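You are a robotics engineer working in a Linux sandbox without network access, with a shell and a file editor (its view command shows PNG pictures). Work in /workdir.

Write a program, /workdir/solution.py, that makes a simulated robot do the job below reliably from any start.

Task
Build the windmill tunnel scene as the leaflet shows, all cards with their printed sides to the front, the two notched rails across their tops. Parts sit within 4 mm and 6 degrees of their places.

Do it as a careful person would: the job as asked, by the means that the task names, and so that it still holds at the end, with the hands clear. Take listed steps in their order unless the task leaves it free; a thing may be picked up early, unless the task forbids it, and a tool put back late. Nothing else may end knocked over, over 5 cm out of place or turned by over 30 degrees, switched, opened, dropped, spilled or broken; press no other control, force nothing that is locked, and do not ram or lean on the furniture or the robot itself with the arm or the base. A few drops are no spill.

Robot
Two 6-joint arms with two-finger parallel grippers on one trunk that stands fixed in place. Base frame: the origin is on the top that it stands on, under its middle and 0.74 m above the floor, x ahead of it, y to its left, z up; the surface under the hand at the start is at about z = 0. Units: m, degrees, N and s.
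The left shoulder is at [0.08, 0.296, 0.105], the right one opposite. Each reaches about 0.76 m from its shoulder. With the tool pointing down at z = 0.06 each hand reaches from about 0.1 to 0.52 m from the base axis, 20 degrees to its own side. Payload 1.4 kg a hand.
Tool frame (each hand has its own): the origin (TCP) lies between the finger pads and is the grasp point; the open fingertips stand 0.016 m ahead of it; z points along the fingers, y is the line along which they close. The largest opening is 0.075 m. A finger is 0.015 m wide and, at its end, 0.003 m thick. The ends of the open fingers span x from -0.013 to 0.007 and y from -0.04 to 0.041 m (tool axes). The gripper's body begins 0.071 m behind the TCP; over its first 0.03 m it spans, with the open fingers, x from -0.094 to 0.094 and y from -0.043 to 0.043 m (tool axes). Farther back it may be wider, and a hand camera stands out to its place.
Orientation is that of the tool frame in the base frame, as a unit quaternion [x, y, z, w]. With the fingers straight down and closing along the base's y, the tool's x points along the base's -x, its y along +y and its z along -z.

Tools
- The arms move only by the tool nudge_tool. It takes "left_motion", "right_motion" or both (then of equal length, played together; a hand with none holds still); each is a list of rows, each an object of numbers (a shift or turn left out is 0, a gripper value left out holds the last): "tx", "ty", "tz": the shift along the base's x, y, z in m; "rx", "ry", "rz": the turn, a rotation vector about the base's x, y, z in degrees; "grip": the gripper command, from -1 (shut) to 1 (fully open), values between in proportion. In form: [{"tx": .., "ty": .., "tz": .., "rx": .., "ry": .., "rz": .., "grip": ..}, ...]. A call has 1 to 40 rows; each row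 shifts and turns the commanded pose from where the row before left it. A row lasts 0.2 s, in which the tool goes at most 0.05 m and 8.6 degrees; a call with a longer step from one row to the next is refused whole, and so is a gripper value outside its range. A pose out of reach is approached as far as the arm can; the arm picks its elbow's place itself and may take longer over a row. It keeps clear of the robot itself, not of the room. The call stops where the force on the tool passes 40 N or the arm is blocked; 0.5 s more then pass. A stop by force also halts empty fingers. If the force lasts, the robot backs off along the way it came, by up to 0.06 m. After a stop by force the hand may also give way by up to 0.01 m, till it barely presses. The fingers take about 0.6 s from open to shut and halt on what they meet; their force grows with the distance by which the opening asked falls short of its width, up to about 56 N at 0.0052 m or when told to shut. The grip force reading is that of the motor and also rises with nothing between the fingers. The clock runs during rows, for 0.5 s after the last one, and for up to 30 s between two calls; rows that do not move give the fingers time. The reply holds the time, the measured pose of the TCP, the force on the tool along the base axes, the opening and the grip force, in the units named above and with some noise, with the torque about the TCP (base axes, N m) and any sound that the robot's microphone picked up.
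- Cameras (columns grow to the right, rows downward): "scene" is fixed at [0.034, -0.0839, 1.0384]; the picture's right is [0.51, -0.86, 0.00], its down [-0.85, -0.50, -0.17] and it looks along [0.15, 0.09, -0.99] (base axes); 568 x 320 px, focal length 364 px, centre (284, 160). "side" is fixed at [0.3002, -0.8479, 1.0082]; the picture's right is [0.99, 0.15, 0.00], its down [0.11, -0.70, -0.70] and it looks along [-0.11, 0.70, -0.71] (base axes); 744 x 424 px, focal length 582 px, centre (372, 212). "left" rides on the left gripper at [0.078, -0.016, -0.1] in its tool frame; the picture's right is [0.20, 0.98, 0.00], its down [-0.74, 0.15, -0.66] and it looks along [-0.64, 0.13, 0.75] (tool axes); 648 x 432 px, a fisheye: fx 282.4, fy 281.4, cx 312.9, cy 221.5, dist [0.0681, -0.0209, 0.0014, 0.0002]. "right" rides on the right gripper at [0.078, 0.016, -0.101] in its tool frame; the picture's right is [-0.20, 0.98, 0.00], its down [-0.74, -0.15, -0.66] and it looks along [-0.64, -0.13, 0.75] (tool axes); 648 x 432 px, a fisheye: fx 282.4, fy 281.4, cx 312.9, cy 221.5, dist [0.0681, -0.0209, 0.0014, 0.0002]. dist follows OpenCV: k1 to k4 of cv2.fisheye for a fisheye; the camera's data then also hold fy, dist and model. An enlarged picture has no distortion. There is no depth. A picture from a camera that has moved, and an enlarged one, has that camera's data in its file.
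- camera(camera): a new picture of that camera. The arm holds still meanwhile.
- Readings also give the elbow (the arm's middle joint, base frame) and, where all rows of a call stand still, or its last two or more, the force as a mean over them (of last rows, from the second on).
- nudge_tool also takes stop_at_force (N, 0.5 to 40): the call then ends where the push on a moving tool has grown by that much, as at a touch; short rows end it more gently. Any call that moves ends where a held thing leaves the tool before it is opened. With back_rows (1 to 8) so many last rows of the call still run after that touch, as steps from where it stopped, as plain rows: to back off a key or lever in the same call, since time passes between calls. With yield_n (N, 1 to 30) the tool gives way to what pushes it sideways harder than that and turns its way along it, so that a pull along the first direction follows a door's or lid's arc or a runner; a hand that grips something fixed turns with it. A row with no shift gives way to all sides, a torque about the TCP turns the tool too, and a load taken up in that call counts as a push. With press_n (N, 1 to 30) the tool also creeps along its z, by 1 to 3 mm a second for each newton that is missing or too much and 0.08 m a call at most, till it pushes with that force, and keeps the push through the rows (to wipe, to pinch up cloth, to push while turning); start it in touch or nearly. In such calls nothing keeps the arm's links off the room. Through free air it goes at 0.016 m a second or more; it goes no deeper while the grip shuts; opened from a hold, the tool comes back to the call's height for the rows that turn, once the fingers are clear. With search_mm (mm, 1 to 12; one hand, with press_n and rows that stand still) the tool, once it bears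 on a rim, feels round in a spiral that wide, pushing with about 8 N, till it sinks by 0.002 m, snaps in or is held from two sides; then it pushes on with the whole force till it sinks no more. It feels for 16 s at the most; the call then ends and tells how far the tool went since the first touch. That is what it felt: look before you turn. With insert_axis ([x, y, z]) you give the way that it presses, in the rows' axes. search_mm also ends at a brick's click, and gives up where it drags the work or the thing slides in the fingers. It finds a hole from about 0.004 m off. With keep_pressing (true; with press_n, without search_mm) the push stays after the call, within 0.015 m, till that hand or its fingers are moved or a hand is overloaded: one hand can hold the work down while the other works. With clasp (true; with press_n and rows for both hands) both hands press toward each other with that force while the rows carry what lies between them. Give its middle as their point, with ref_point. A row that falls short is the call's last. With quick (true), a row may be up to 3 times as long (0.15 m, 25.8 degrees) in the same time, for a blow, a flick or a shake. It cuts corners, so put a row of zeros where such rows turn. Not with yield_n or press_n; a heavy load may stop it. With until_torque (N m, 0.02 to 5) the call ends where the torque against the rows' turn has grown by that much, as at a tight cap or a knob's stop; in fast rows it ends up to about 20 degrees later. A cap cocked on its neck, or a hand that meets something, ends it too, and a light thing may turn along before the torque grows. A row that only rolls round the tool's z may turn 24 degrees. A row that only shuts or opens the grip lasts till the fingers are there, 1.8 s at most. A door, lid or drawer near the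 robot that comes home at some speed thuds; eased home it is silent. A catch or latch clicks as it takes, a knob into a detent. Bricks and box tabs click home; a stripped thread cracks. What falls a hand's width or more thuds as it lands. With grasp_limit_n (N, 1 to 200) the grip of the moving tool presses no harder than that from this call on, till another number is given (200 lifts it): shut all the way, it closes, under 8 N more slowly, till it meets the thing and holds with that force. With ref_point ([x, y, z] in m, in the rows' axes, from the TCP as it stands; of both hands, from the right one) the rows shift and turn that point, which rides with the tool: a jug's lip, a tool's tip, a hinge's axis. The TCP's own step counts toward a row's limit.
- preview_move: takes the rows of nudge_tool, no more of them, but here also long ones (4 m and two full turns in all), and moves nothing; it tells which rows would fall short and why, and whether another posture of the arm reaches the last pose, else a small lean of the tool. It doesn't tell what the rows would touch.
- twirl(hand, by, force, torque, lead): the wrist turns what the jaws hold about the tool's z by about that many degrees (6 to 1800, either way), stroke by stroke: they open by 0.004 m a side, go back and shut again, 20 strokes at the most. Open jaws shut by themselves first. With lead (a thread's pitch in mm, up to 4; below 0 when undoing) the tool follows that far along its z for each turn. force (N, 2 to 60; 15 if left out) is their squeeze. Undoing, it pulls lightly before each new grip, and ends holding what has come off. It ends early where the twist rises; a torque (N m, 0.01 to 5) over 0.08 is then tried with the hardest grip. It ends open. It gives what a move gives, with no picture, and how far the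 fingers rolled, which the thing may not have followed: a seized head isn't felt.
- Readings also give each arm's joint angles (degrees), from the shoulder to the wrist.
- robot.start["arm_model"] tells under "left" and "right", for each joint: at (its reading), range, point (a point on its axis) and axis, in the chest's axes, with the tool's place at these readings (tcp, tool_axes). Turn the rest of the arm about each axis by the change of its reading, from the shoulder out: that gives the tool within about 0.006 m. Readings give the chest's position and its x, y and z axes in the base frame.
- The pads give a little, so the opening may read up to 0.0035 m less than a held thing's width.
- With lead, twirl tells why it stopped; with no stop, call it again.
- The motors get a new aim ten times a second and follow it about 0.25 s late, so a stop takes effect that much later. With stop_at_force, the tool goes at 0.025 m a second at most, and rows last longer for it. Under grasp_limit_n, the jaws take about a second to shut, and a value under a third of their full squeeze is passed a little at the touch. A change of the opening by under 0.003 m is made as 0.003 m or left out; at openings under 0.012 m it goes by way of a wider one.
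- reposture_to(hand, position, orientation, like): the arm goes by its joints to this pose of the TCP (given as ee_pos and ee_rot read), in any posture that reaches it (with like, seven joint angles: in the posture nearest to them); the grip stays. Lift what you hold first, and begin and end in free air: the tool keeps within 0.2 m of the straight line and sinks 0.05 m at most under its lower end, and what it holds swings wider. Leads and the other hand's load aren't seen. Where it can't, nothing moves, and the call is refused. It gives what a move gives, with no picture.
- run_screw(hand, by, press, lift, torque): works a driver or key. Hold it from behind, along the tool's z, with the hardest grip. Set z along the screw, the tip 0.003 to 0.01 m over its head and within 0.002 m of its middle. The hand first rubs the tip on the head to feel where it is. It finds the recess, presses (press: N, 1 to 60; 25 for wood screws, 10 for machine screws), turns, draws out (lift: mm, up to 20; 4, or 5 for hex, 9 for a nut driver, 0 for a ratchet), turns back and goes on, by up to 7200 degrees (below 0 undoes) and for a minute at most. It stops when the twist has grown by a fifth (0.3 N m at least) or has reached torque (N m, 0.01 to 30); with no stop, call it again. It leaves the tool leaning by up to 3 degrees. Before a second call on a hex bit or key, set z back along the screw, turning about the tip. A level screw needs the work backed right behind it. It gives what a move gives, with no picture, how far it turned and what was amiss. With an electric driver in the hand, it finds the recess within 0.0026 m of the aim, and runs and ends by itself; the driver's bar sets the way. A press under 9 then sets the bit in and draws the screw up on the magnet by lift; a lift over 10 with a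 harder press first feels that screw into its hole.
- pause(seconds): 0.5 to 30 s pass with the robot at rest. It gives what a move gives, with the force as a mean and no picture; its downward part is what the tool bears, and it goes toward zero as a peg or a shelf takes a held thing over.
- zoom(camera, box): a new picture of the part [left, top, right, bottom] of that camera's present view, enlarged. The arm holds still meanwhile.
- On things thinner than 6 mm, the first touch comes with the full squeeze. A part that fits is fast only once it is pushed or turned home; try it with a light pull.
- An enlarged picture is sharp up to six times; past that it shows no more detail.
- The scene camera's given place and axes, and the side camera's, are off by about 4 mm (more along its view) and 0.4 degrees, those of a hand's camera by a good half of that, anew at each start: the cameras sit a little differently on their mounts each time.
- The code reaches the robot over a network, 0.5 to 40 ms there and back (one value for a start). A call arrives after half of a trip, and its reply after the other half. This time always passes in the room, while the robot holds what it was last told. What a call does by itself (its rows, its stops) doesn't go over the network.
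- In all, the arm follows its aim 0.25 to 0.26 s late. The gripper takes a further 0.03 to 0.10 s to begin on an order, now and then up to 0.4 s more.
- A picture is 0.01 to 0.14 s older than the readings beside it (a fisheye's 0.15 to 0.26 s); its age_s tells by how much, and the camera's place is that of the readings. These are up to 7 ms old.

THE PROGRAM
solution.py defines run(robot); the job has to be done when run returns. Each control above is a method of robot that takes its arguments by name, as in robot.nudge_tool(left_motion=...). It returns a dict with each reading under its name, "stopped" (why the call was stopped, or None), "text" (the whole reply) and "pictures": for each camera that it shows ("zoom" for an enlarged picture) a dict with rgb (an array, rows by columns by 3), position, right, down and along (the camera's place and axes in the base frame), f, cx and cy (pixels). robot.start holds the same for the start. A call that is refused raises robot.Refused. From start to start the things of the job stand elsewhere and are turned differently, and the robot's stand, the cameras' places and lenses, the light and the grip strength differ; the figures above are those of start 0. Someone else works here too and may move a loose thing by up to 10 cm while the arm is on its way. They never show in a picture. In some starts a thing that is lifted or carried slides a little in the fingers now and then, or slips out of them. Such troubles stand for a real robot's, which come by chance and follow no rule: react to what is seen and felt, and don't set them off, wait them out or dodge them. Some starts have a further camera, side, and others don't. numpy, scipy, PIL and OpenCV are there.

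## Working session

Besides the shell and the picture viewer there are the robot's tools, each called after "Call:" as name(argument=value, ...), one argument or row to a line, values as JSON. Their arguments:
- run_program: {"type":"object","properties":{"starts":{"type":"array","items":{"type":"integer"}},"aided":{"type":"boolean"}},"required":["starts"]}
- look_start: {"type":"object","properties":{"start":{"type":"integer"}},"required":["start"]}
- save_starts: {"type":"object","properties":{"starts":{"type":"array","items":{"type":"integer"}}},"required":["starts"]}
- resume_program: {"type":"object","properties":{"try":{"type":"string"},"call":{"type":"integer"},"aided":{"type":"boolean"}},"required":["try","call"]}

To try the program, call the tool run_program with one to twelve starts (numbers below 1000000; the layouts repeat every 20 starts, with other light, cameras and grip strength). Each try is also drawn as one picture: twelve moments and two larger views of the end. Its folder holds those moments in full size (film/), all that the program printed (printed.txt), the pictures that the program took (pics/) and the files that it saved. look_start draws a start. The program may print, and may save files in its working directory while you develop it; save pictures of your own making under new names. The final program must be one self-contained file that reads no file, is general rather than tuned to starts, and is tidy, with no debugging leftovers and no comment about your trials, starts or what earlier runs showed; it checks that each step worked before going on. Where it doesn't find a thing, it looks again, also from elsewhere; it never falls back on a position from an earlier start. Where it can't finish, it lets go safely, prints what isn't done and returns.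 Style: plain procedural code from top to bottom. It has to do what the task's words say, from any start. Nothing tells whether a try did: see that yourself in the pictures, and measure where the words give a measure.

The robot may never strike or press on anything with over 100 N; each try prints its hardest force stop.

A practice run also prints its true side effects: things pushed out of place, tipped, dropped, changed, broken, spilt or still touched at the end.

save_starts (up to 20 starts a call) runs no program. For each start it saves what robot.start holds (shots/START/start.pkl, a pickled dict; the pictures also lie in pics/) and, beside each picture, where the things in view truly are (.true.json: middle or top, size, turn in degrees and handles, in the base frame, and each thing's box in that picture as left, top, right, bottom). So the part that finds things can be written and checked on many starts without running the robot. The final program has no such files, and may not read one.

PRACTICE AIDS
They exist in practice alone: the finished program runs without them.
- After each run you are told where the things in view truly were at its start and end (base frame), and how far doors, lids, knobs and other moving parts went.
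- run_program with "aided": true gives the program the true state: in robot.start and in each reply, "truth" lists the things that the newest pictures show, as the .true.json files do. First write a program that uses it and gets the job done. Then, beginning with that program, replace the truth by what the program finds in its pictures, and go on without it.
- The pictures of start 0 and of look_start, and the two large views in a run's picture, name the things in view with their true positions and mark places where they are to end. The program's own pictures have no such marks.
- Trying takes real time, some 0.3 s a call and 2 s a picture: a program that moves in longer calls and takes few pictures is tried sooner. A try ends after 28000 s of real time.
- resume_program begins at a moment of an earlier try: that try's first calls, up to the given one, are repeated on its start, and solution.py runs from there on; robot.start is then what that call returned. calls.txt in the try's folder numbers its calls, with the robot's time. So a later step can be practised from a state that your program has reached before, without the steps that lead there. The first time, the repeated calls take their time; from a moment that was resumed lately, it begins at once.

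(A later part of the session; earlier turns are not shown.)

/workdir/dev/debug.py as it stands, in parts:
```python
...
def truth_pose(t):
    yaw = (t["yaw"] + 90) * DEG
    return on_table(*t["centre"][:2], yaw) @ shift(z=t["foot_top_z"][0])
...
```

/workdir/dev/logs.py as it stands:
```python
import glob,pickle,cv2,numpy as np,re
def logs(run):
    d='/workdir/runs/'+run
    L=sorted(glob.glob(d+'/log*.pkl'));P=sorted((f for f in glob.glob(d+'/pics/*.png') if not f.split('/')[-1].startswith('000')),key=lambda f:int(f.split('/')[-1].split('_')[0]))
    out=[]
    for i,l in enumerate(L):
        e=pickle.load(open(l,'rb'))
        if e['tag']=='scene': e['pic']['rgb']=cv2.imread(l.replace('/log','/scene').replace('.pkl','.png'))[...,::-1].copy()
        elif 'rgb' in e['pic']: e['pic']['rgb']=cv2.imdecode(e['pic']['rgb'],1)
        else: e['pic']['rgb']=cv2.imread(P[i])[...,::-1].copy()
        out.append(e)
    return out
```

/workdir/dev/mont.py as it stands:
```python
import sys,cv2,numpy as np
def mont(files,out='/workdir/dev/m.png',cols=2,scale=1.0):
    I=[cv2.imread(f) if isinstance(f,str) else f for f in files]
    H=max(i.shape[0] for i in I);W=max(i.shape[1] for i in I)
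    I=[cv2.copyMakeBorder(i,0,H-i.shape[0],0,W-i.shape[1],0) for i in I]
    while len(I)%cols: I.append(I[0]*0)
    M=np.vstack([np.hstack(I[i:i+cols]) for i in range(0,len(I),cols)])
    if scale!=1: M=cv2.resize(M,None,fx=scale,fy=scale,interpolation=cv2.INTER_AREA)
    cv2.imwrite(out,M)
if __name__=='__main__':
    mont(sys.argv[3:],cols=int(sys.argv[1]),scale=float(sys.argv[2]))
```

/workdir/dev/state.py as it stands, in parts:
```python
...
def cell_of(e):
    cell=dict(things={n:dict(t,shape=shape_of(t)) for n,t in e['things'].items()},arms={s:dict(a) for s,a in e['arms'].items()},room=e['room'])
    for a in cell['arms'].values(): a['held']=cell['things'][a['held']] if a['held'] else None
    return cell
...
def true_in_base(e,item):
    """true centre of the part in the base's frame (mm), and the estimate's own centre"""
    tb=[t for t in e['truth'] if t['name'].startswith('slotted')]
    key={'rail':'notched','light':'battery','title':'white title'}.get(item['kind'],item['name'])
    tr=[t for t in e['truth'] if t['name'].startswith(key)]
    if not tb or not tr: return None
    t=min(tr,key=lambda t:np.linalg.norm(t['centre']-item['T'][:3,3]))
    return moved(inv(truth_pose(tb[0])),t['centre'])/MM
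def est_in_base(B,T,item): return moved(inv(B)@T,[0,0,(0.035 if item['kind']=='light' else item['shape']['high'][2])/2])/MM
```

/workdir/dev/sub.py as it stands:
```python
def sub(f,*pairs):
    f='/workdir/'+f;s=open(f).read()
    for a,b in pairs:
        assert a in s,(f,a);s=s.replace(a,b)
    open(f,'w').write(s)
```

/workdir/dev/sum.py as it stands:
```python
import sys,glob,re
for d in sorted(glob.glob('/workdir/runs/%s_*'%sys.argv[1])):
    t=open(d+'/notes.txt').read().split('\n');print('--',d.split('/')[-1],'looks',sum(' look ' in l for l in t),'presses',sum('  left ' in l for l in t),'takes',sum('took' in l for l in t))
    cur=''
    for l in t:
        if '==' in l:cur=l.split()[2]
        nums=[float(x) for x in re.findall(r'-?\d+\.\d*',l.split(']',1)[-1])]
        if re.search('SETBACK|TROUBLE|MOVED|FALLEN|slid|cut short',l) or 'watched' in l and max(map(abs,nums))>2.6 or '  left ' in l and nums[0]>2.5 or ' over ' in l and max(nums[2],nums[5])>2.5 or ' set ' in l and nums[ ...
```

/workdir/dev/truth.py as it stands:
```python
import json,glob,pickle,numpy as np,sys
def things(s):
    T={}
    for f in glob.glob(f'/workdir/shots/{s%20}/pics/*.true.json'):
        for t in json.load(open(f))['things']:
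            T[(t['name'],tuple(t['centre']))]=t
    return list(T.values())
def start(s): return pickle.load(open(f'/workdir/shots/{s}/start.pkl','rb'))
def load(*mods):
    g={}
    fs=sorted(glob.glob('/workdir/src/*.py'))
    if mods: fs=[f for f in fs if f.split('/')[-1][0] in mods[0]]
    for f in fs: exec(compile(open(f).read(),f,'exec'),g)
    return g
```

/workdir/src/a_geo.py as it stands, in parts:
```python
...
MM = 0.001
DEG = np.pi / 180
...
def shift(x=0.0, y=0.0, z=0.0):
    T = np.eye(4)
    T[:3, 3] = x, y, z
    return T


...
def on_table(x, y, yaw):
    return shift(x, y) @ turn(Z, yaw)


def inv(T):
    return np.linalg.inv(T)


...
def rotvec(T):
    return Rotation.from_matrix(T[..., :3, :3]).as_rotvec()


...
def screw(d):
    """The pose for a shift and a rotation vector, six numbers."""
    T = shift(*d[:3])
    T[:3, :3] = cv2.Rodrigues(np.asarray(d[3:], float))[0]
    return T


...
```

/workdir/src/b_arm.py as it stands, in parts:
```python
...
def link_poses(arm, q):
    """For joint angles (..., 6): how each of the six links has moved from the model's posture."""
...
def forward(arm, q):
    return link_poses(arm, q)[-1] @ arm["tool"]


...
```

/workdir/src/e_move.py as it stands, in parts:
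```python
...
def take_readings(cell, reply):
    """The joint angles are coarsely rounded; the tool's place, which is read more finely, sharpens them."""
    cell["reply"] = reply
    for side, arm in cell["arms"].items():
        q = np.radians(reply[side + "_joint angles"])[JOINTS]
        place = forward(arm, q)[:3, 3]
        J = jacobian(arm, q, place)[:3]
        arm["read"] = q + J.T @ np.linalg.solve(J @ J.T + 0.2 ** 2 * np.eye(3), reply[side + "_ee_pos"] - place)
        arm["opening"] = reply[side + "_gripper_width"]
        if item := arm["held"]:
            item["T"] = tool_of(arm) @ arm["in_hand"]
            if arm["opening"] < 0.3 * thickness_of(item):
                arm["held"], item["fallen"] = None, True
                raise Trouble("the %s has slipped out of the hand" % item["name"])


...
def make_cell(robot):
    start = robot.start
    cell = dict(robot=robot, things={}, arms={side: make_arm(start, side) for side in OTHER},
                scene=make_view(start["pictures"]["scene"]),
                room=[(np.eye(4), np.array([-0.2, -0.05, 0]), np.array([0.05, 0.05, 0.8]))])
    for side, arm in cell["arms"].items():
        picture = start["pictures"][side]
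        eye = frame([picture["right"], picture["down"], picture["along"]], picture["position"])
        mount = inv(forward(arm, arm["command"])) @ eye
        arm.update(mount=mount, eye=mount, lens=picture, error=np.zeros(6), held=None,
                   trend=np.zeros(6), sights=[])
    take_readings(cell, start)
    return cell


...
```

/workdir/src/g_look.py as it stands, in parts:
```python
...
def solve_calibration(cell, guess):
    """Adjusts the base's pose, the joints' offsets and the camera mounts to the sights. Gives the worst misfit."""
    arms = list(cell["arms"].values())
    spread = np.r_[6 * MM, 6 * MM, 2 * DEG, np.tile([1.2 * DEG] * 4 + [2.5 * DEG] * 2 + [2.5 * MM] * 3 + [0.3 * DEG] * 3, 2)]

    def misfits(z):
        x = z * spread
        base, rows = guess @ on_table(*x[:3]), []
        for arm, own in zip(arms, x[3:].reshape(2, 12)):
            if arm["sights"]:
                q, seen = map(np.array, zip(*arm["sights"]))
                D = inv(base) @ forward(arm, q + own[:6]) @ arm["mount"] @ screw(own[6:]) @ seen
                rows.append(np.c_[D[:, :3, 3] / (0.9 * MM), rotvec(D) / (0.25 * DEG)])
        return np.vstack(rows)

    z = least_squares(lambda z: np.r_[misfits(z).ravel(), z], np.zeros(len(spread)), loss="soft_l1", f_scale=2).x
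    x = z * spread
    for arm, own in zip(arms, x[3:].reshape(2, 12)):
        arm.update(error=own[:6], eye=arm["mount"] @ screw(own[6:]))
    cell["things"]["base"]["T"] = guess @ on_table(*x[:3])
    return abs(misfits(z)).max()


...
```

View /workdir/dev/m.png

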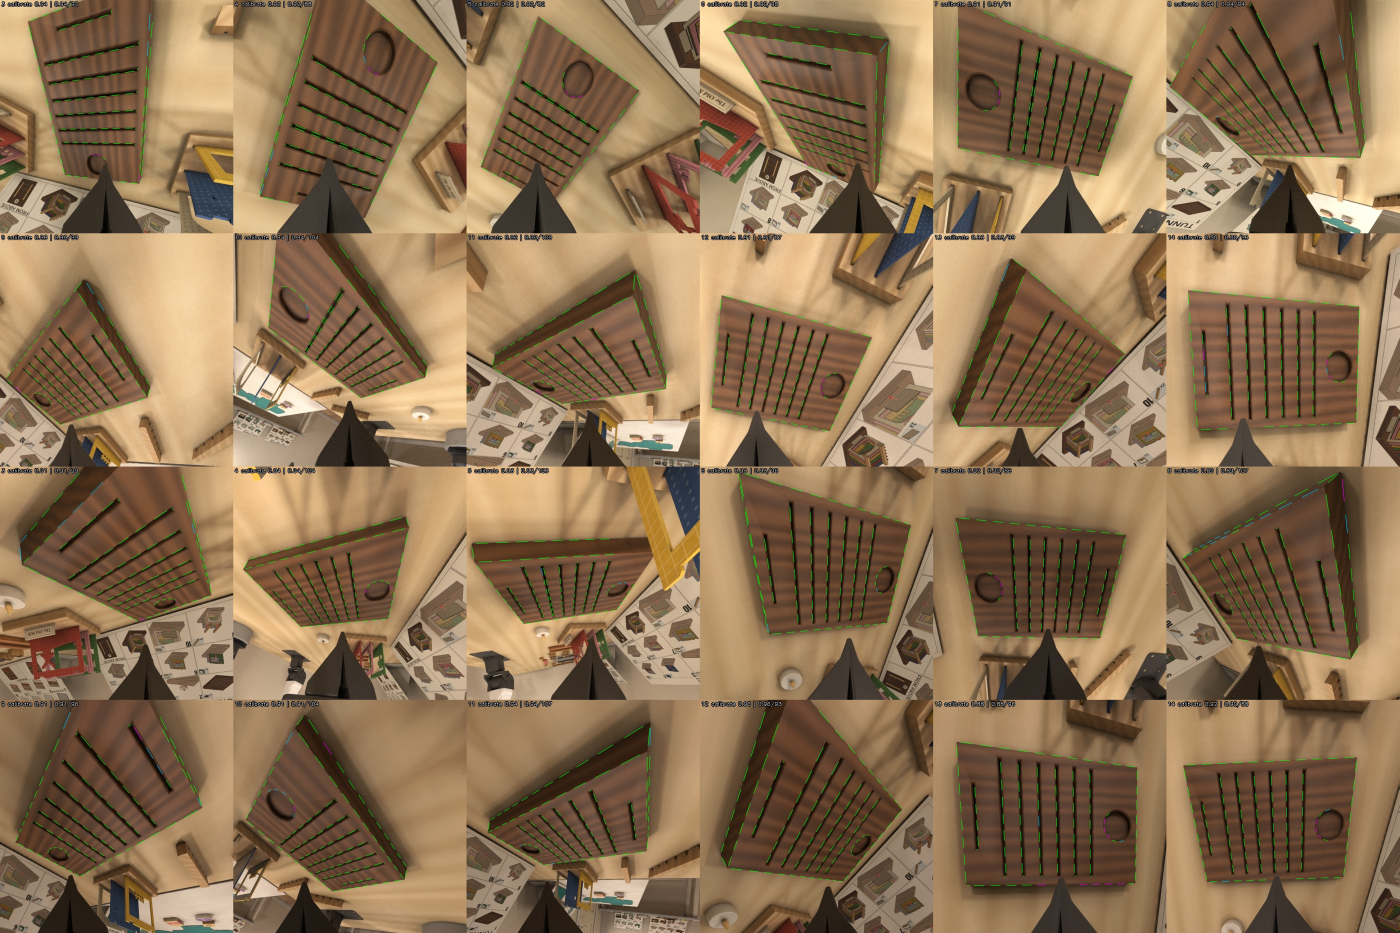

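```bash
cd /workdir/dev && cat > t23.py <<'EOF'
from state import *
import sys
np.set_printoptions(precision=1,suppress=True,linewidth=220)
for d in sorted(sum((glob.glob('/workdir/runs/%s_*'%a) for a in sys.argv[1:]),[])):
    N=[l for l in open(d+'/notes.txt') if 'misfit' in l]
    fs=sorted(glob.glob(d+'/log*.pkl'));n=int(N[-1][1:].split(']')[0]);e=pickle.load(open(fs[n],'rb'));e1=pickle.load(open(fs[1],'rb'))
    B=truth_pose([t for t in e1['truth'] if t['name'].startswith('slotted')][0])
    for s,arm in e['arms'].items():
        q,seen=map(np.array,zip(*arm['sights']))
        def mis(x,base):
            D=inv(base)@forward(arm,q+x[:6])@arm['mount']@screw(x[6:12])@seen
            return np.c_[D[:,:3,3]/(0.9*MM),rotvec(D)/(0.25*DEG)].ravel()
        sp=np.r_[[4*DEG]*6,[2.5*MM]*3,[.3*DEG]*3,.3*MM,.3*MM,.3*DEG]
        r=least_squares(lambda z:np.r_[mis(z*sp,B@on_table(*(z*sp)[12:])),z],np.zeros(15));x=r.x*sp
        T0=forward(arm,arm['at']*0+np.radians([11.9,25.2,73.2,82.6,89.7,11.8]));T1=forward(arm,np.radians([11.9,25.2,73.2,82.6,89.7,11.8])+x[:6])
        r0=np.linalg.norm(np.c_[(D:=inv(e['things']['base']['T'])@forward(arm,q+arm['error'])@arm['eye']@seen)[:,:3,3]/.9/MM,rotvec(D)/.25/DEG])**2
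        print(d[-2:],s[0],'chi %.0f (was %.0f)'%((r.fun[:-15]**2).sum(),r0),x[:6]/DEG,x[6:9]/MM,x[9:12]/DEG,'tcp',(T1-T0)[:3,3]/MM)
EOF
python3 t23.py 016 017
```

```text
21 l chi 49 (was 23) [-1.8  0.4 -0.6  2.4 -1.   2.2] [-0.7 -0.6  0.9] [ 0.2 -0.1 -0.1] tcp [-5.6  7.3  2.2]
21 r chi 85 (was 14) [-2.5  2.3 -1.9  5.2 -1.1 -4.2] [ 0.1 -3.4  4.5] [0.1 0.2 0.1] tcp [-10.6 -16.6  -0.3]
22 l chi 10 (was 26) [ 1.  -0.5  0.4 -0.8  2.3 -0.7] [-0.7  0.1 -4.8] [ 0.2 -0.1 -0.1] tcp [1.4 0.7 0.5]
22 r chi 38 (was 26) [ 2.3 -1.3  1.6 -4.2  2.  -2.3] [-1.2  2.4  0.8] [-0.1 -0.1 -0. ] tcp [ 9.1  8.2 -1.8]
24 l chi 29 (was 28) [-0.9 -0.1  0.2  0.6 -1.1  0.4] [-0.3 -0.5 -2.8] [-0.   0.2  0.2] tcp [-2.3  2.4  0.6]
24 r chi 44 (was 24) [ 1.2 -0.1  1.1 -2.1  2.1  3.4] [ 3.9  2.6 -2.4] [ 0.2 -0.  -0.2] tcp [ 4.1  4.9 -5.5]
25 l chi 39 (was 36) [-0.2  0.3  0.3 -0.1  0.2 -1.3] [-1.1 -0.6 -1.4] [-0.1 -0.1 -0. ] tcp [-0.2  2.6 -2.8]
25 r chi 38 (was 20) [-1.3  1.2 -0.8  2.7  0.2 -0.3] [ 0.3 -4.2  1.8] [0.  0.1 0.1] tcp [-5.6 -9.9 -1.1]
26 l chi 36 (was 38) [ 0.8 -0.  -0.2 -0.1  2.  -2.3] [-1.9 -2.3 -0.6] [-0.2 -0.2 -0.1] tcp [1.1 2.6 0.6]
26 r chi 37 (was 32) [-0.9  0.9 -0.3  1.  -0.6 -3.5] [0.2 0.8 3.1] [-0.1  0.1  0.1] tcp [-1.8 -6.6 -2.9]
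27 l chi 71 (was 16) [-0.4  1.  -1.4  2.9  1.4 -1.9] [-1.8 -3.6  1.9] [0.3 0.  0.1] tcp [-5.   9.3  1.8]
27 r chi 21 (was 12) [ 0.7 -0.9  1.5 -2.1  0.1 -0.2] [-0.6  0.2 -5.2] [0.1 0.1 0.1] tcp [ 1.8  4.3 -2.1]
28 l chi 47 (was 13) [-0.6  0.8 -1.5  2.5 -0.4 -2.9] [ 0.5 -0.6  5.7] [-0.2 -0.1 -0.1] tcp [-3.5  5.5  3.1]
28 r chi 16 (was 17) [ 0.6  0.2 -0.1  0.   1.4 -1.5] [-0.8  1.6 -0.4] [-0.1  0.1  0.1] tcp [ 0.4 -2.  -1.1]
29 l chi 307 (was 12) [ 2.  -2.7  4.  -6.1  1.5  2.9] [-1.  10.8 -4. ] [0.2 0.1 0.1] tcp [  7.1 -11.5  -4. ]
29 r chi 56 (was 26) [ 0.5 -1.2  1.9 -2.5 -0.2  2.6] [ 1.5  3.8 -3.7] [-0.2  0.1  0.1] tcp [ 2.1  5.9 -2. ]
30 l chi 90 (was 20) [ 0.5 -1.4  1.9 -2.7  0.1  2.2] [-0.2  5.7 -3.1] [-0.   0.1  0.1] tcp [ 2.9 -5.3 -1.4]
30 r chi 107 (was 7) [ 2.1 -2.1  3.3 -4.8  1.8  2.2] [ 0.9  3.5 -0.5] [-0.1 -0.  -0.1] tcp [ 4.8 10.3 -4.1]
31 l chi 178 (was 24) [-1.9  1.8 -1.5  4.  -0.1 -0.5] [-0.9 -3.8  2.6] [ 0.1 -0.3 -0.2] tcp [-7.8 12.9 -0.5]
31 r chi 27 (was 28) [-0.6  0.3  0.3 -0.  -1.7 -3.3] [-2.  -2.8 -0.6] [-0.2  0.2  0.2] tcp [-1.2 -1.2 -2.6]
33 l chi 671 (was 32) [-3.8  3.7 -3.5  7.5 -1.4 -0.5] [-2.4 -6.5  7.8] [0.2 0.  0.1] tcp [-12.2  20.3   0.2]
33 r chi 24 (was 15) [-0.1 -0.5  1.4 -1.  -0.3  2.2] [-0.2  2.2 -2.4] [ 0.1 -0.   0. ] tcp [-1.3  1.7 -3. ]
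37 l chi 12 (was 11) [ 0.9 -0.1 -0.2  0.4  2.3 -1.9] [ 0.1 -1.9 -5.4] [ 0.4 -0.   0. ] tcp [-0.9  2.9  1.2]
37 r chi 32 (was 31) [ 0.8 -0.1  0.9 -0.8  2.4  3.9] [-0.   0.4  0.7] [-0.1  0.   0.1] tcp [ 0.2  0.8 -3.6]
```

```bash
cd /workdir/dev && cat > t24.py <<'EOF'
from state import *
import sys
np.set_printoptions(precision=1,suppress=True,linewidth=220)
data=[]
for d in sorted(sum((glob.glob('/workdir/runs/%s_*'%a) for a in sys.argv[1:]),[])):
    N=[l for l in open(d+'/notes.txt') if 'misfit' in l]
    fs=sorted(glob.glob(d+'/log*.pkl'));n=int(N[-1][1:].split(']')[0]);e=pickle.load(open(fs[n],'rb'));e1=pickle.load(open(fs[1],'rb'))
    B=truth_pose([t for t in e1['truth'] if t['name'].startswith('slotted')][0])
    for s,arm in e['arms'].items(): data.append((d[-2:],s,arm,B))
def models(arm,q,x,m):
    T=forward(arm,q+x[:6]);e=x[15:]
    if m=='world':T=shift(*e[:3])@T
    if m=='keep':
        T0=forward(arm,q);T=T.copy();T[:,:3,3]=T0[:,:3,3]+(T[:,:3,3]-T0[:,:3,3])*(1+e[0]/.02)
    if m in('l0','l1','l2','l3','l4'):
        R=link_poses(arm,q+x[:6])[int(m[1])][:,:3,:3];T=T.copy();T[:,:3,3]+=R@e[:3]
    return T
for m in ('none','world','keep','l0','l1','l2','l3','l4'):
    tot=[]
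    for d,s,arm,B in data:
        q,seen=map(np.array,zip(*arm['sights']))
        def mis(x):
            D=inv(B@on_table(*x[12:15]))@models(arm,q,x,m)@arm['mount']@screw(x[6:12])@seen
            return np.c_[D[:,:3,3]/(0.9*MM),rotvec(D)/(0.25*DEG)].ravel()
        sp=np.r_[[3*DEG]*6,[2.5*MM]*3,[.3*DEG]*3,.3*MM,.3*MM,.3*DEG,[20*MM]*3]
        r=least_squares(lambda z:np.r_[mis(z*sp),z],np.zeros(18));x=r.x*sp;tot.append(2*r.cost)
        if m in ('world','keep','l3'):print('  ',d,s[0],'%.0f'%(2*r.cost),x[:6]/DEG,x[6:9]/MM,x[15:]/MM) if abs(x[3])>2.4*DEG else 0
    print(m,np.mean(tot).round(1),np.max(tot).round())
EOF
python3 t24.py 016 017
```

```text
none 106.4 803.0
   21 r 20 [-1.1  0.   0.4  5.3 -0.7 -3.5] [ 0.1 -0.8  2.6] [15.7  5.6 -5.2]
   22 r 15 [ 0.5 -0.3  0.2 -4.   1.8 -2.8] [-0.7  0.3  2.9] [-15.9   4.7   2.3]
   29 l 16 [ 0.3 -0.  -1.1 -4.   1.3  2.3] [0.5 2.2 3.5] [-22.8   2.8  -1.8]
   29 r 22 [-0.3  0.3  0.7 -3.1 -0.3  2.4] [ 1.4  1.1 -0.8] [-12.   -3.7   6.7]
   30 l 20 [-0.4 -0.   0.8 -3.2  0.2  1.9] [-0.2  2.   0.6] [-12.7  -0.4   5.9]
   30 r 10 [ 0.5 -0.5  0.1 -3.8  1.5  1.2] [0.6 0.9 1.9] [-17.2  -1.1  -2.2]
   33 l 39 [-0.8 -0.   2.4  5.9 -1.2  0.3] [-0.3  2.7  0.4] [33.5  0.3  0.3]
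world 21.2 39.0
   21 r 90 [-3.   1.6 -0.8  4.9 -1.1 -4.4] [-0.3 -4.8  5.7] [-4.5  0.   0. ]
   22 r 60 [ 2.3 -1.2  1.5 -4.2  2.  -2.3] [-1.3  2.5  0.7] [-0.7  0.   0. ]
   24 r 55 [ 1.5  0.4  1.  -2.5  2.1  3.5] [ 4.6  3.  -2.9] [-7.1  0.   0. ]
   25 r 49 [-1.5  0.9 -0.4  2.5  0.3 -0.3] [ 0.4 -4.4  2. ] [-3.2  0.   0. ]
   27 l 84 [-0.6  0.7 -1.2  3.   1.5 -1.9] [-1.2 -3.9  1.9] [-4.8  0.   0. ]
   28 l 54 [-0.9  0.3 -1.5  3.  -0.4 -3. ] [ 1.5 -0.7  5.8] [-9.2  0.   0. ]
   29 l 358 [ 2.4 -2.1  3.7 -6.5  1.4  2.9] [-1.5 10.9 -4. ] [-6.7  0.   0. ]
   29 r 66 [ 0.7 -1.1  1.8 -2.6 -0.2  2.7] [ 2.   4.2 -4.1] [-6.3  0.   0. ]
   30 l 103 [ 0.8 -1.1  1.8 -3.   0.1  2.2] [-0.7  6.1 -3.4] [-8.8  0.   0. ]
   30 r 103 [ 2.6 -1.8  2.9 -4.9  1.9  2.2] [ 1.1  4.7 -1.5] [-5.8  0.   0. ]
   31 l 199 [-2.4  1.2 -0.7  3.9 -0.1 -0.6] [-1.  -4.5  2.8] [-5.2  0.   0. ]
   33 l 705 [-5.   2.5 -1.7  7.1 -1.3 -0.9] [-2.2 -7.2  7.9] [-7.4  0.   0. ]
keep 95.9 705.0
l0 40.2 157.0
l1 83.4 663.0
l2 57.1 337.0
   21 r 71 [-2.1 -0.2  1.2  4.8 -1.1 -4.1] [ 0.7 -6.2  6.9] [11.9 -3.2 -0.8]
   22 r 41 [ 1.8  0.4 -1.1 -3.4  2.  -2.4] [-1.3  2.9  0.4] [-7.8  4.2  1.1]
   29 l 246 [ 1.7  2.7 -3.1 -4.5  1.5  2.7] [ 0.1 13.6 -6. ] [-27.4  -2.   -3.8]
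   29 r 50 [ 0.3  0.9 -0.4 -2.5 -0.1  2.6] [ 1.2  5.6 -4.3] [-8.7  2.3  4.6]
   30 r 44 [ 1.5  0.8 -1.2 -3.6  1.7  1.6] [-0.1  5.7 -1.8] [-13.7   4.9   1. ]
   31 l 122 [-1.8 -1.2  2.8  2.9 -0.3 -0.4] [-2.2 -6.9  5.7] [16.6  1.8  7.1]
   33 l 420 [-3.6 -3.4  5.3  6.1 -1.1 -0.5] [ -0.9 -11.2  13.9] [37.8 -0.6 11.6]
l3 64.8 420.0
l4 62.2 456.0
```

```bash
cd /workdir/dev && cat > t25.py <<'EOF'
exec(open('t24.py').read().split("for m in ('none'")[0])
E=[];X_=[]
q0=np.radians([6,25.2,73.2,82.6,89.7,6])
for d,s,arm,B in data:
    q,seen=map(np.array,zip(*arm['sights']))
    def mis(x):
        D=inv(B@on_table(*x[12:15]))@models(arm,q,x,'world')@arm['mount']@screw(x[6:12])@seen
        return np.c_[D[:,:3,3]/(0.9*MM),rotvec(D)/(0.25*DEG)].ravel()
    sp=np.r_[np.array([1,.7,1,3,2,3])*DEG,[2.5*MM]*3,[.3*DEG]*3,.3*MM,.3*MM,.3*DEG,[20*MM]*3]
    r=least_squares(lambda z:np.r_[mis(z*sp),z],np.zeros(18));x=r.x*sp
    qq=q0.copy();qq[[0,5]]=(12 if s=='left' else 0.5)*DEG
    err=(models(arm,qq[None],x,'world')[0]-forward(arm,qq))[:3,3]/MM;E.append(err);X_.append(np.r_[x[:6]/DEG,x[6:9]/MM,x[9:12]/DEG,x[15:]/MM])
    R=r.fun[:-18].reshape(-1,6)*np.r_[.9,.9,.9,.25,.25,.25]
    print(d,s[0],'%.0f'%(2*r.cost),x[:6]/DEG,x[6:9]/MM,x[15:]/MM,'tcp err',err,np.sqrt((R**2).mean(0)).round(2).tolist())
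print(np.mean(E,0),np.std(E,0));print(np.mean(X_,0).round(2).tolist(),np.std(X_,0).round(2).tolist())
EOF
python3 t25.py 016 017
```

```text
21 l 27 [-0.1 -0.4  0.7  1.9 -1.1  2.6] [-0.8  1.9 -1.6] [10.   6.  -0.4] tcp err [-1.   3.8  1.2] [1.09, 0.51, 0.64, 0.15, 0.22, 0.13]
21 r 21 [-1.   0.   0.3  5.4 -0.7 -3.4] [ 0.1 -0.7  2.5] [16.7  5.1 -5.6] tcp err [-6.7 -1.  -1.1] [0.55, 0.51, 0.58, 0.06, 0.2, 0.12]
22 l 14 [-0.  -0.3  0.5 -1.   2.2 -1. ] [-0.9 -0.3 -4.4] [-5.  -5.7  1.7] tcp err [-1.5  1.2  0.8] [0.33, 0.44, 0.46, 0.07, 0.15, 0.1]
22 r 16 [ 0.4 -0.2  0.2 -4.   1.8 -2.8] [-0.7  0.2  3. ] [-16.3   4.9   2.4] tcp err [-0.1  0.2  0.3] [0.51, 0.56, 0.5, 0.08, 0.12, 0.14]
24 l 27 [-0.2 -0.1 -0.8  1.6 -1.1  0.6] [-0.2 -0.1 -2.9] [ 2.6  3.2 -4.8] tcp err [-1.3  1.6  0.4] [0.58, 0.35, 0.59, 0.28, 0.21, 0.25]
24 r 31 [-0.5  0.4 -0.1 -1.5  1.7  2.5] [ 4.1  3.  -2.5] [-14.    4.7  -3.4] tcp err [-6.8 -1.5 -6.4] [0.7, 0.67, 0.7, 0.17, 0.07, 0.29]
25 l 35 [-0.7  0.   0.4  0.1  0.2 -1.4] [-1.   0.2 -2.4] [-0.8 -4.  -1.9] tcp err [-1.8  1.8 -3.3] [0.41, 0.8, 1.25, 0.17, 0.34, 0.14]
25 r 20 [-0.2  0.2  0.3  2.6  0.3  0. ] [ 0.2 -2.5 -0.1] [10.3 -0.2 -2.1] tcp err [-1.4 -2.2 -2. ] [0.45, 0.62, 0.83, 0.23, 0.13, 0.13]
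26 l 28 [-0.1 -0.6 -0.1  0.4  2.  -2.6] [-1.6 -0.4 -2.5] [ 0.2 -5.9 -4.2] tcp err [-0.1  2.7 -0.5] [0.76, 0.75, 0.67, 0.12, 0.26, 0.15]
26 r 22 [-0.4 -0.   0.5  1.2 -0.5 -3.3] [0.  1.6 1.8] [ 5.7  3.9 -3.2] tcp err [-1.5  0.2 -3.9] [0.97, 0.43, 0.68, 0.13, 0.15, 0.16]
27 l 19 [ 0.5 -0.   0.4  2.4  1.4 -1.6] [-1.3 -1.  -1. ] [10.2 -0.6 -0.2] tcp err [-0.7  4.   0.5] [0.4, 0.68, 0.45, 0.11, 0.1, 0.27]
27 r 16 [-0.3 -0.2  0.4 -1.7  0.  -0.5] [-0.6 -1.  -3.7] [-8.8  1.3  0.3] tcp err [-3.1 -0.9 -1.4] [0.42, 0.37, 0.67, 0.15, 0.16, 0.11]
28 l 13 [ 0.1 -0.4  0.9  1.4 -0.5 -2.7] [0.3 2.6 2.4] [9.4 0.6 1.3] tcp err [-0.1  2.8  1.5] [0.34, 0.6, 0.36, 0.07, 0.06, 0.14]
28 r 15 [-0.4  0.1  0.   0.1  1.4 -1.8] [-0.7  1.9 -0.7] [-6.8  6.2 -0.9] tcp err [-7.2 -1.7 -1.2] [0.39, 0.37, 0.83, 0.2, 0.09, 0.1]
29 l 17 [ 0.3  0.  -0.5 -4.6  1.3  2.3] [0.5 2.  3.6] [-23.    2.7   1.3] tcp err [-1.7 -1.4 -0.1] [0.21, 0.28, 0.34, 0.18, 0.16, 0.12]
29 r 23 [-0.3  0.3  0.6 -2.9 -0.2  2.4] [ 1.4  1.2 -0.9] [-11.6  -3.8   5.8] tcp err [-1.6 -2.9 -0.2] [0.73, 0.65, 0.7, 0.18, 0.16, 0.18]
30 l 21 [-0.4 -0.   0.5 -2.9  0.2  1.9] [-0.2  2.1  0.5] [-12.5  -0.2   4.4] tcp err [-2.  -1.   0.5] [0.41, 0.34, 0.81, 0.15, 0.25, 0.16]
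30 r 11 [ 0.5 -0.4  0.  -3.8  1.5  1.1] [0.6 0.8 2. ] [-17.8  -1.1  -1.6] tcp err [-2.  -1.4 -1.9] [0.36, 0.39, 0.49, 0.1, 0.07, 0.1]
31 l 25 [-0.3  0.   1.8  2.8 -0.2  0.1] [-2.   0.2 -0.3] [17.4 -0.4  2.2] tcp err [-0.4  4.6 -1.3] [0.59, 0.61, 0.77, 0.18, 0.21, 0.12]
31 r 30 [-1.1 -0.1 -0.   0.7 -1.6 -3.4] [-2.  -1.8 -1.5] [-2.4  4.8 -5. ] tcp err [-5.3  0.3 -3.9] [0.31, 0.65, 1.23, 0.2, 0.19, 0.14]
33 l 44 [-0.7 -0.   1.8  6.5 -1.2  0.3] [-0.3  2.9  0.3] [33.7  0.8 -2.7] tcp err [ 1.2  7.6 -0.8] [0.59, 0.73, 0.51, 0.29, 0.26, 0.28]
33 r 17 [-1.   0.2  0.5 -0.8 -0.4  2. ] [-0.2  1.1 -1.3] [-8.6  1.3  0.8] tcp err [-6.9 -1.8 -2.5] [0.48, 0.42, 0.49, 0.13, 0.25, 0.15]
37 l 19 [ 0.3 -0.2  0.2  0.2  2.3 -2. ] [ 0.1 -1.5 -5.7] [-1.4 -4.5  1. ] tcp err [-1.9  2.2  1.2] [0.26, 0.43, 0.49, 0.19, 0.11, 0.11]
37 r 30 [ 0.5 -0.2  0.  -0.   2.4  3.7] [0.1 0.8 0.2] [-2.6  1.7 -5. ] tcp err [-2.6  0.3 -4.2] [0.68, 0.84, 0.94, 0.22, 0.17, 0.2]
[-2.4  0.7 -1.2] [2.4 2.5 2. ]
[-0.22, -0.08, 0.36, 0.16, 0.47, -0.29, -0.21, 0.55, -0.64, 0.01, 0.02, 0.03, -0.64, 0.87, -0.82] [0.47, 0.23, 0.57, 2.72, 1.24, 2.18, 1.21, 1.49, 2.35, 0.17, 0.12, 0.09, 12.88, 3.59, 3.01]
```

```bash
cd /workdir/dev
cat > /tmp/p4.py <<'EOF'
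from sub import sub
sub('src/g_look.py',
('''    spread = np.r_[6 * MM, 6 * MM, 2 * DEG, np.tile([1.2 * DEG] * 4 + [2.5 * DEG] * 2 + [2.5 * MM] * 3 + [0.3 * DEG] * 3, 2)]

    def misfits(z):
        x = z * spread
        base, rows = guess @ on_table(*x[:3]), []
        for arm, own in zip(arms, x[3:].reshape(2, 12)):
            if arm["sights"]:
                q, seen = map(np.array, zip(*arm["sights"]))
                D = inv(base) @ forward(arm, q + own[:6]) @ arm["mount"] @ screw(own[6:]) @ seen
                rows.append(np.c_[D[:, :3, 3] / (0.9 * MM), rotvec(D) / (0.25 * DEG)])
        return np.vstack(rows)

    z = least_squares(lambda z: np.r_[misfits(z).ravel(), z], np.zeros(len(spread)), loss="soft_l1", f_scale=2).x
    x = z * spread
    for arm, own in zip(arms, x[3:].reshape(2, 12)):
        arm.update(error=own[:6], eye=arm["mount"] @ screw(own[6:]))
''','''    joints = np.array([0.6, 0.35, 0.8, 3, 1.6, 2.5]) * DEG
    spread = np.r_[7 * MM, 7 * MM, 0.7 * DEG, np.tile([*joints] + [2.2 * MM] * 3 + [0.25 * DEG] * 3 + [3 * MM] * 3, 2)]

    def move_of(arm, own):
        """How the arm must shift for the tool to be about where it was read at the start, as it is in spite of the offsets."""
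        return arm["first"] + own[12:] - forward(arm, arm["first reading"] + own[:6])[:3, 3]

    def misfits(z):
        x = z * spread
        base, rows = guess @ on_table(*x[:3]), []
        for arm, own in zip(arms, x[3:].reshape(2, 15)):
            if arm["sights"]:
                q, seen = map(np.array, zip(*arm["sights"]))
                D = inv(base) @ shift(*move_of(arm, own)) @ forward(arm, q + own[:6]) @ arm["mount"] @ screw(own[6:12]) @ seen
                rows.append(np.c_[D[:, :3, 3] / (0.8 * MM), rotvec(D) / (0.2 * DEG)])
        return np.vstack(rows)

    z = least_squares(lambda z: np.r_[misfits(z).ravel(), z], np.zeros(len(spread)), loss="soft_l1", f_scale=2.5).x
    x = z * spread
    for arm, own in zip(arms, x[3:].reshape(2, 15)):
        move = move_of(arm, own)
        arm.update(error=own[:6], eye=arm["mount"] @ screw(own[6:12]), shifted=arm["shifted"] + move,
                   point=arm["point"] + move, tool=shift(*move) @ arm["tool"])
'''))
sub('src/e_move.py',
('''reply[side + "_ee_pos"] - place)''','''reply[side + "_ee_pos"] + arm["shifted"] - place)'''),
('''        arm.update(mount=mount, eye=mount, lens=picture, error=np.zeros(6), held=None,
                   trend=np.zeros(6), sights=[])
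''','''        arm.update(mount=mount, eye=mount, lens=picture, error=np.zeros(6), shifted=np.zeros(3), held=None,
                   trend=np.zeros(6), sights=[], first=np.array(start[side + "_ee_pos"]))
        arm["first reading"] = arm["command"]
'''))
EOF
PYTHONPATH=. python3 /tmp/p4.py; cat > t26.py <<'EOF'
from state import *
import sys
# in-hand truth: true centre of the held part in the tool frame (base-relative), per picture
run=sys.argv[1];a,b=int(sys.argv[2]),int(sys.argv[3])
for i in range(a,b+1):
    e=pickle.load(open('/workdir/runs/%s/log%03d.pkl'%(run,i),'rb'));c=cell_of(e)
    for arm in c['arms'].values():
        if arm['held']:
            it=arm['held'];tr=true_in_base(e,it);B=c['things']['base']['T']
            key={'rail':'notched','light':'battery','title':'white title'}.get(it['kind'],it['name'])
            t=min([t for t in e['truth'] if t['name'].startswith(key)] or [None],key=lambda t:t and np.linalg.norm(t['centre']-it['T'][:3,3]))
            print(i,e.get('side','')[:1],arm['side'][0],it['name'],'true-est (base frame)',None if tr is None else tr-est_in_base(B,it['T'],it),'tilt true',t and t['tilt'],'est %.1f'%(np.arccos(it['T'][2,2])/DEG),'open %.1f'%(arm['opening']/MM))
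EOF
python3 t26.py 017_start28 34 39; python3 t26.py 017_start27 74 79;python3 t26.py 017_start27 97 110; python3 t26.py 017_start31 53 57;python3 t26.py 017_start30 20 26; sed -n '/^\[9[6-9]\]/p;/^\[10[0-9]\]/p' ../runs/017_start27/notes.txt | cut -c1-140
```

```text
35 l l green true-est (base frame) [  4.9   5.5 -11.1] tilt true 1 est 1.6 open 1.9
36 l l green true-est (base frame) [ 0.4 -0.  -9.1] tilt true 0 est 1.1 open 1.9
37 l l green true-est (base frame) [-0.5  3.  -7.2] tilt true 0 est 0.7 open 1.9
38 r l green true-est (base frame) [ 0.2  3.9 -8.7] tilt true 0 est 0.5 open 1.9
39 l l green true-est (base frame) [ 2.3  1.7 -3. ] tilt true 0 est 0.1 open 1.9
74 l l pink true-est (base frame) [ 0.2 -0.1 -0.9] tilt true 0 est 0.1 open 1.9
75 l l pink true-est (base frame) [ 0.2 -1.  -4. ] tilt true 3 est 0.6 open 1.9
76 l l pink true-est (base frame) [ 1.4 -1.4 -3.7] tilt true 2 est 0.2 open 1.9
77 r l pink true-est (base frame) [-0.3 -0.8 -4.5] tilt true 2 est 1.8 open 1.9
78 l l pink true-est (base frame) [-1.5  2.4 -0.1] tilt true 1 est 0.3 open 1.9
79 l l pink true-est (base frame) [-0.9  1.6 -0.1] tilt true 1 est 0.1 open 1.9
98 l l rail 1 true-est (base frame) [-1.5 -5.8 -3.2] tilt true 2 est 1.4 open 11.2
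99 l l rail 1 true-est (base frame) [22.2  1.9 -0.6] tilt true 1 est 0.2 open 11.2
100 l l rail 1 true-est (base frame) [22.5 -1.  -1.2] tilt true 1 est 0.7 open 11.2
101 r l rail 1 true-est (base frame) [23.1  0.6 -1.5] tilt true 1 est 0.7 open 11.2
102 l l rail 1 true-est (base frame) [ 1.6  1.8 -0.8] tilt true 0 est 0.5 open 11.2
106 l l rail 2 true-est (base frame) [ 2.5 -7.5 -0.5] tilt true 1 est 0.7 open 11.2
107 l l rail 2 true-est (base frame) [-0.8 -1.4 -2.3] tilt true 3 est 1.3 open 11.2
108 l l rail 2 true-est (base frame) [ 1.1 -0.  -0.9] tilt true 2 est 0.7 open 11.2
109 r l rail 2 true-est (base frame) [ 1.1 -0.3 -1.2] tilt true 2 est 0.8 open 11.2
110 l l rail 2 true-est (base frame) [ 1.8  1.  -0.7] tilt true 1 est 0.4 open 11.2
53 r r pink true-est (base frame) [2.2 0.5 3.1] tilt true 1 est 0.3 open 1.8
54 r r pink true-est (base frame) [ 0.9 -1.8 -5.5] tilt true 0 est 0.2 open 1.8
55 r r pink true-est (base frame) [ 1.   1.  -2.8] tilt true 0 est 0.5 open 1.8
56 l r pink true-est (base frame) [ 0.8  2.  -2.7] tilt true 0 est 0.5 open 1.8
57 r r pink true-est (base frame) [ 0.1 -0.9 -0.8] tilt true 1 est 0.5 open 1.8
21 l l blue true-est (base frame) [ 2.5 -1.4  2.7] tilt true 5 est 5.1 open 1.5
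22 l l blue true-est (base frame) [ 0.5  1.7 -4. ] tilt true 1 est 1.0 open 1.5
23 l l blue true-est (base frame) [-0.7 -0.4 -5.9] tilt true 1 est 0.2 open 1.5
24 r l blue true-est (base frame) [-0.6 -1.1 -5.2] tilt true 1 est 0.3 open 1.5
25 l l blue true-est (base frame) [-2.1 -1.  -0.5] tilt true 0 est 0.7 open 1.5
26 l l blue true-est (base frame) [ 0.1  0.4 -0.4] tilt true 0 est 0.4 open 1.5
[96]   set cream match 0.83 [-0.  0.  0.] [-0.  -0.2 -0. ]
[96] == rail 1 left merit -1.4 0.0 base [-11. -45.] [-0.2  0.  -1. ] [ 0.   0.  15.2]
[97] took rail 1 opening 11.2
[98]   slid 0.28 -> 0.54
[98]   watch seen 0.90 facing 0.78 [ 34.5 -11.9  73.6  80.8  71.1  -6.6] True
[99]   look [[0.9, -0.1, 5.9], [0.9, -0.8, 6.5]]
[101]   watched [[21.4, 0.0, 0.1], [21.4, -0.1, -1.9]]
[101]   look [[20.0, -1.5, 1.1], [20.0, -1.5, -1.0]]
[102]   look [[-0.1, 1.5, 0.3], [-0.1, 0.8, 0.4]]
[102]   left -1.6
[103]   over [[-0.1, -0.8, -0.9], [-0.2, -0.3, -0.3]] [-0.9 -0.2  0.2]
[104]   set rail 1 match 0.87 [-1.1 -0.1  0.6] [-0.1 -0.1  0.1]
[104] == rail 2 left merit -1.3 0.0 base [-11.  45.] [-0.3  0.  -1. ] [ 0.   0.  15.8]
[105] took rail 2 opening 11.2
[106]   slid 0.32 -> 0.59
[106]   watch seen 0.90 facing 0.89 [ 14.  -15.9  99.8  61.7  48.5 -24.2] True
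[107]   look [[-2.4, -2.1, 13.0], [-2.4, -1.9, 10.3]]
[109]   watched [[-0.5, -0.3, 1.2], [-0.6, -0.3, -2.3]]
[109]   look [[-1.2, 0.3, 2.1], [-1.2, 0.4, -1.6]]
```

```bash
cd /workdir/dev && python3 mont.py 3 0.7 ../runs/017_start27/fit09[789].jpg ../runs/017_start27/fit10[57].jpg ../runs/017_start29/fit085.jpg
```

```text
(no output)
```

View /workdir/dev/m.png

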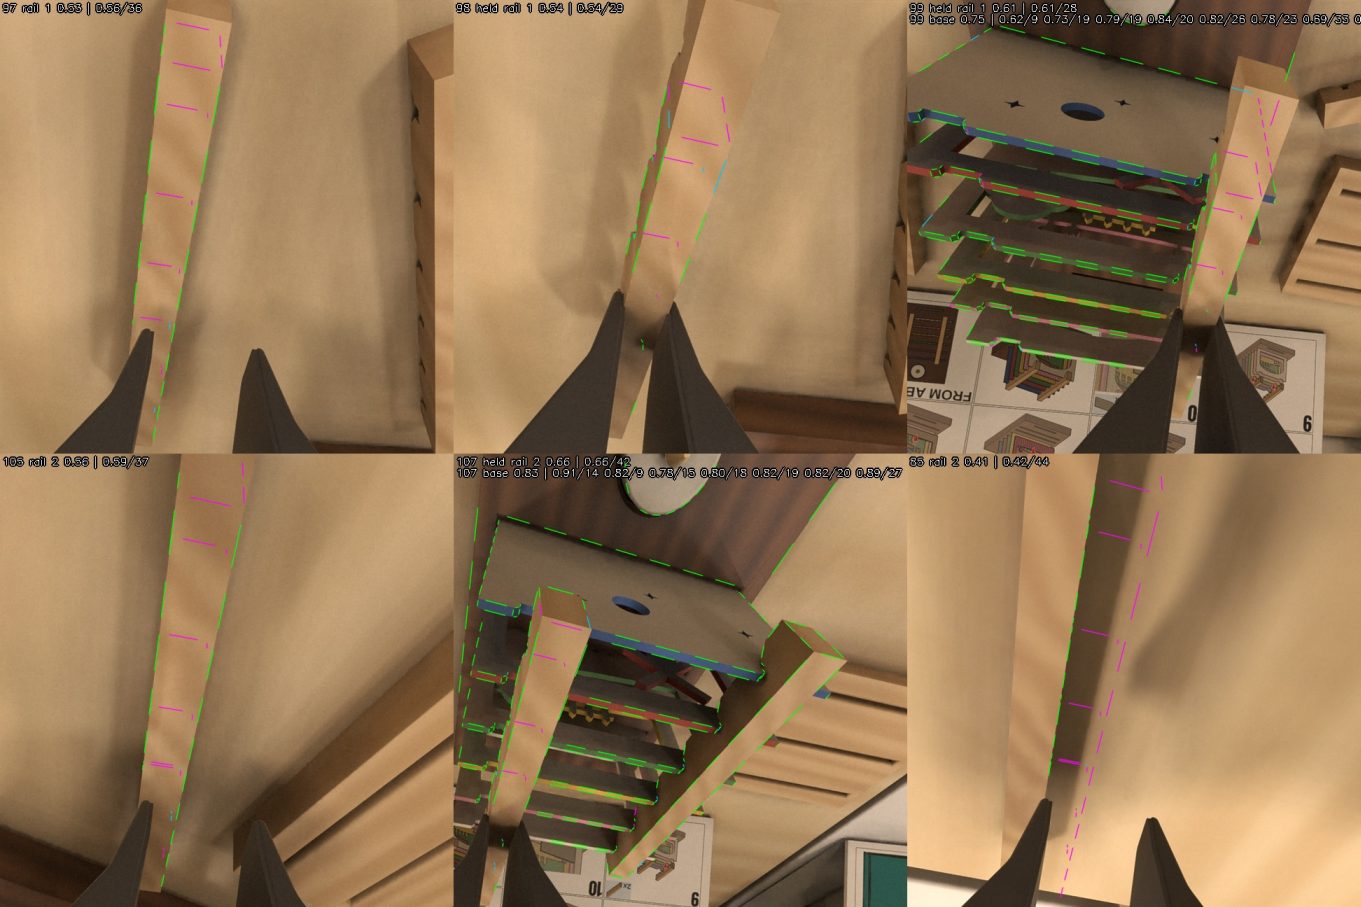

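```bash
cd /workdir/dev && python3 t26.py 016_start21 64 72; grep -h "^\[\(6[4-9]\|7[0-2]\)\]" ../runs/016_start21/notes.txt | cut -c1-100;  grep -h "^\[\(66\|69\|72\)\] press" ../runs/016_start21/trace.txt | cut -c1-300; python3 t26.py 017_start26 68 71; python3 t26.py 017_start30 71 77; python3 t26.py 017_start37 80 83; python3 - <<'EOF'
import pickle
for i in range(2,18):
    e=pickle.load(open('/workdir/runs/016_start25/log%03d.pkl'%i,'rb'));print(i,[t['centre'] for t in e['truth'] or [] if 'battery' in t['name']],end=' ')
EOF
```

```text
64 l l rail 1 true-est (base frame) [ 0.1 -0.6  0.9] tilt true 0 est 0.6 open 11.0
65 l l rail 1 true-est (base frame) [-1.8 -1.  -0.4] tilt true 1 est 0.8 open 11.0
66 r l rail 1 true-est (base frame) [-2.1 -1.3  0.2] tilt true 1 est 0.7 open 11.0
67 l l rail 1 true-est (base frame) [-1.2 -0.8  0.3] tilt true 1 est 0.5 open 11.0
68 l l rail 1 true-est (base frame) [-1.6 -0.6  0.2] tilt true 1 est 0.5 open 11.0
69 r l rail 1 true-est (base frame) [-1.5 -0.5 -0.5] tilt true 1 est 0.4 open 11.0
70 l l rail 1 true-est (base frame) [-0.7 -0.8 -1.2] tilt true 1 est 0.4 open 11.0
71 l l rail 1 true-est (base frame) [-2.  -1.3  0.4] tilt true 1 est 0.4 open 11.0
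72 r l rail 1 true-est (base frame) [-0.9 -0.6 -0.8] tilt true 1 est 0.3 open 11.0
[64]   look [[1.4, 1.8, 13.1], [1.4, 0.9, 12.8]]
[66]   watched [[-1.5, 0.1, 0.4], [-1.5, -0.2, 1.9]]
[66]   look [[-1.2, 0.5, -0.2], [-1.2, 0.6, 0.6]]
[66]   left 6.8
[67]   look [[0.5, -0.0, 1.2], [0.5, -0.2, 1.3]]
[69]   watched [[-0.5, 0.2, -0.3], [-0.5, -0.1, 0.1]]
[69]   look [[0.2, -0.1, 1.9], [0.2, -0.4, 2.1]]
[69]   left 7.9
[70]   look [[-1.3, -0.5, -0.0], [-1.3, -0.5, -0.3]]
[72]   watched [[-0.0, 0.2, -0.4], [-0.0, -0.2, -0.1]]
[72]   look [[-0.7, -1.2, 1.1], [-0.7, -1.1, 1.3]]
[72]   left -0.8
[66] press 0.011802236225590524 | -0.4,0.7,-21.2 -1.1,0.7,-19.0 -2.0,-0.9,-16.9 -0.1,-0.3,-15.9 -0.8,0.9,-13.6 -0.9,0.9,-11.0 -0.8,0.3,-10.5 -0.9,0.1,-9.8 -1.1,-0.2,-9.5 -1.4,-0.1,-9.3 -1.4,0.2,-9.0 -1.7,0.3,-8.7
[69] press 0.01139729086051865 | -1.8,-0.1,-22.9 -2.6,-0.2,-21.8 -0.7,-0.3,-17.7 -1.7,0.1,-16.6 -0.6,0.7,-12.4 -0.7,-0.1,-12.1 -0.8,-0.3,-11.5 -1.0,0.5,-10.7 -0.9,-0.4,-10.5 -1.5,-0.0,-10.1 -1.5,0.0,-9.8
[72] press 0.012006011390949234 | -2.5,-0.9,-22.1 -3.7,0.8,-20.0 -2.8,-0.2,-19.3 -2.2,-0.0,-15.7 -2.2,0.3,-13.0 -1.1,-0.3,-9.1 -1.0,0.0,-6.1 -0.8,-0.2,-3.8 0.4,0.0,-2.4 0.5,-0.5,-2.0 0.4,0.3,-1.7 0.4,0.3,-1.6 0.2,0.4,-1.6 1.1,-0.4,-1.5 0.8,0.3,-1.2
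68 l r rail 1 true-est (base frame) [-3.2 -0.3 -0.2] tilt true 1 est 0.2 open 10.9
69 r r rail 1 true-est (base frame) [-2.9 -0.1  0.2] tilt true 1 est 0.3 open 10.9
70 r r rail 1 true-est (base frame) [-3.7 -0.2  0.4] tilt true 0 est 0.3 open 10.9
71 r r rail 1 true-est (base frame) [-3.9  0.9  0.4] tilt true 0 est 0.1 open 10.9
71 l l rail 1 true-est (base frame) [ 1.   0.4 -1.5] tilt true 0 est 0.4 open 11.1
72 r l rail 1 true-est (base frame) [ 1.3 -0.1 -2.3] tilt true 0 est 0.5 open 11.1
73 l l rail 1 true-est (base frame) [ 1.5  0.6 -1.4] tilt true 0 est 0.7 open 10.8
74 l l rail 1 true-est (base frame) [ 0.5 -1.7  1. ] tilt true 1 est 0.4 open 10.8
75 r l rail 1 true-est (base frame) [ 0.7  0.  -0.1] tilt true 1 est 0.4 open 10.8
80 l l rail 1 true-est (base frame) [-1.1  0.1 -0.9] tilt true 0 est 0.2 open 11.0
81 r l rail 1 true-est (base frame) [-1.2 -0.1 -1.3] tilt true 0 est 0.2 open 11.0
82 l l rail 1 true-est (base frame) [-2.6 -1.3 -1.7] tilt true 1 est 0.4 open 11.0
83 l l rail 1 true-est (base frame) [-1.2  0.4 -0.1] tilt true 0 est 0.2 open 11.0
2 [[0.102, -0.01, 0.018]] 3 [[0.102, -0.01, 0.018]] 4 [[0.102, -0.01, 0.018]] 5 [[0.102, -0.01, 0.018]] 6 [[0.102, -0.01, 0.018]] 7 [[0.102, -0.01, 0.018]] 8 [[0.102, -0.01, 0.018]] 9 [[0.102, -0.01, 0.018]] 10 [[0.102, -0.01, 0.018]] 11 [[0.102, -0.01, 0.018]] 12 [[0.102, -0.01, 0.018]] 13 [[0.102, -0.01, 0.018]] 14 [[0.102, -0.01, 0.018]] 15 [[0.142, -0.053, 0.018]] 16 [[0.142, -0.053, 0.018]] 17 [[0.142, -0.053, 0.018]] 
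```

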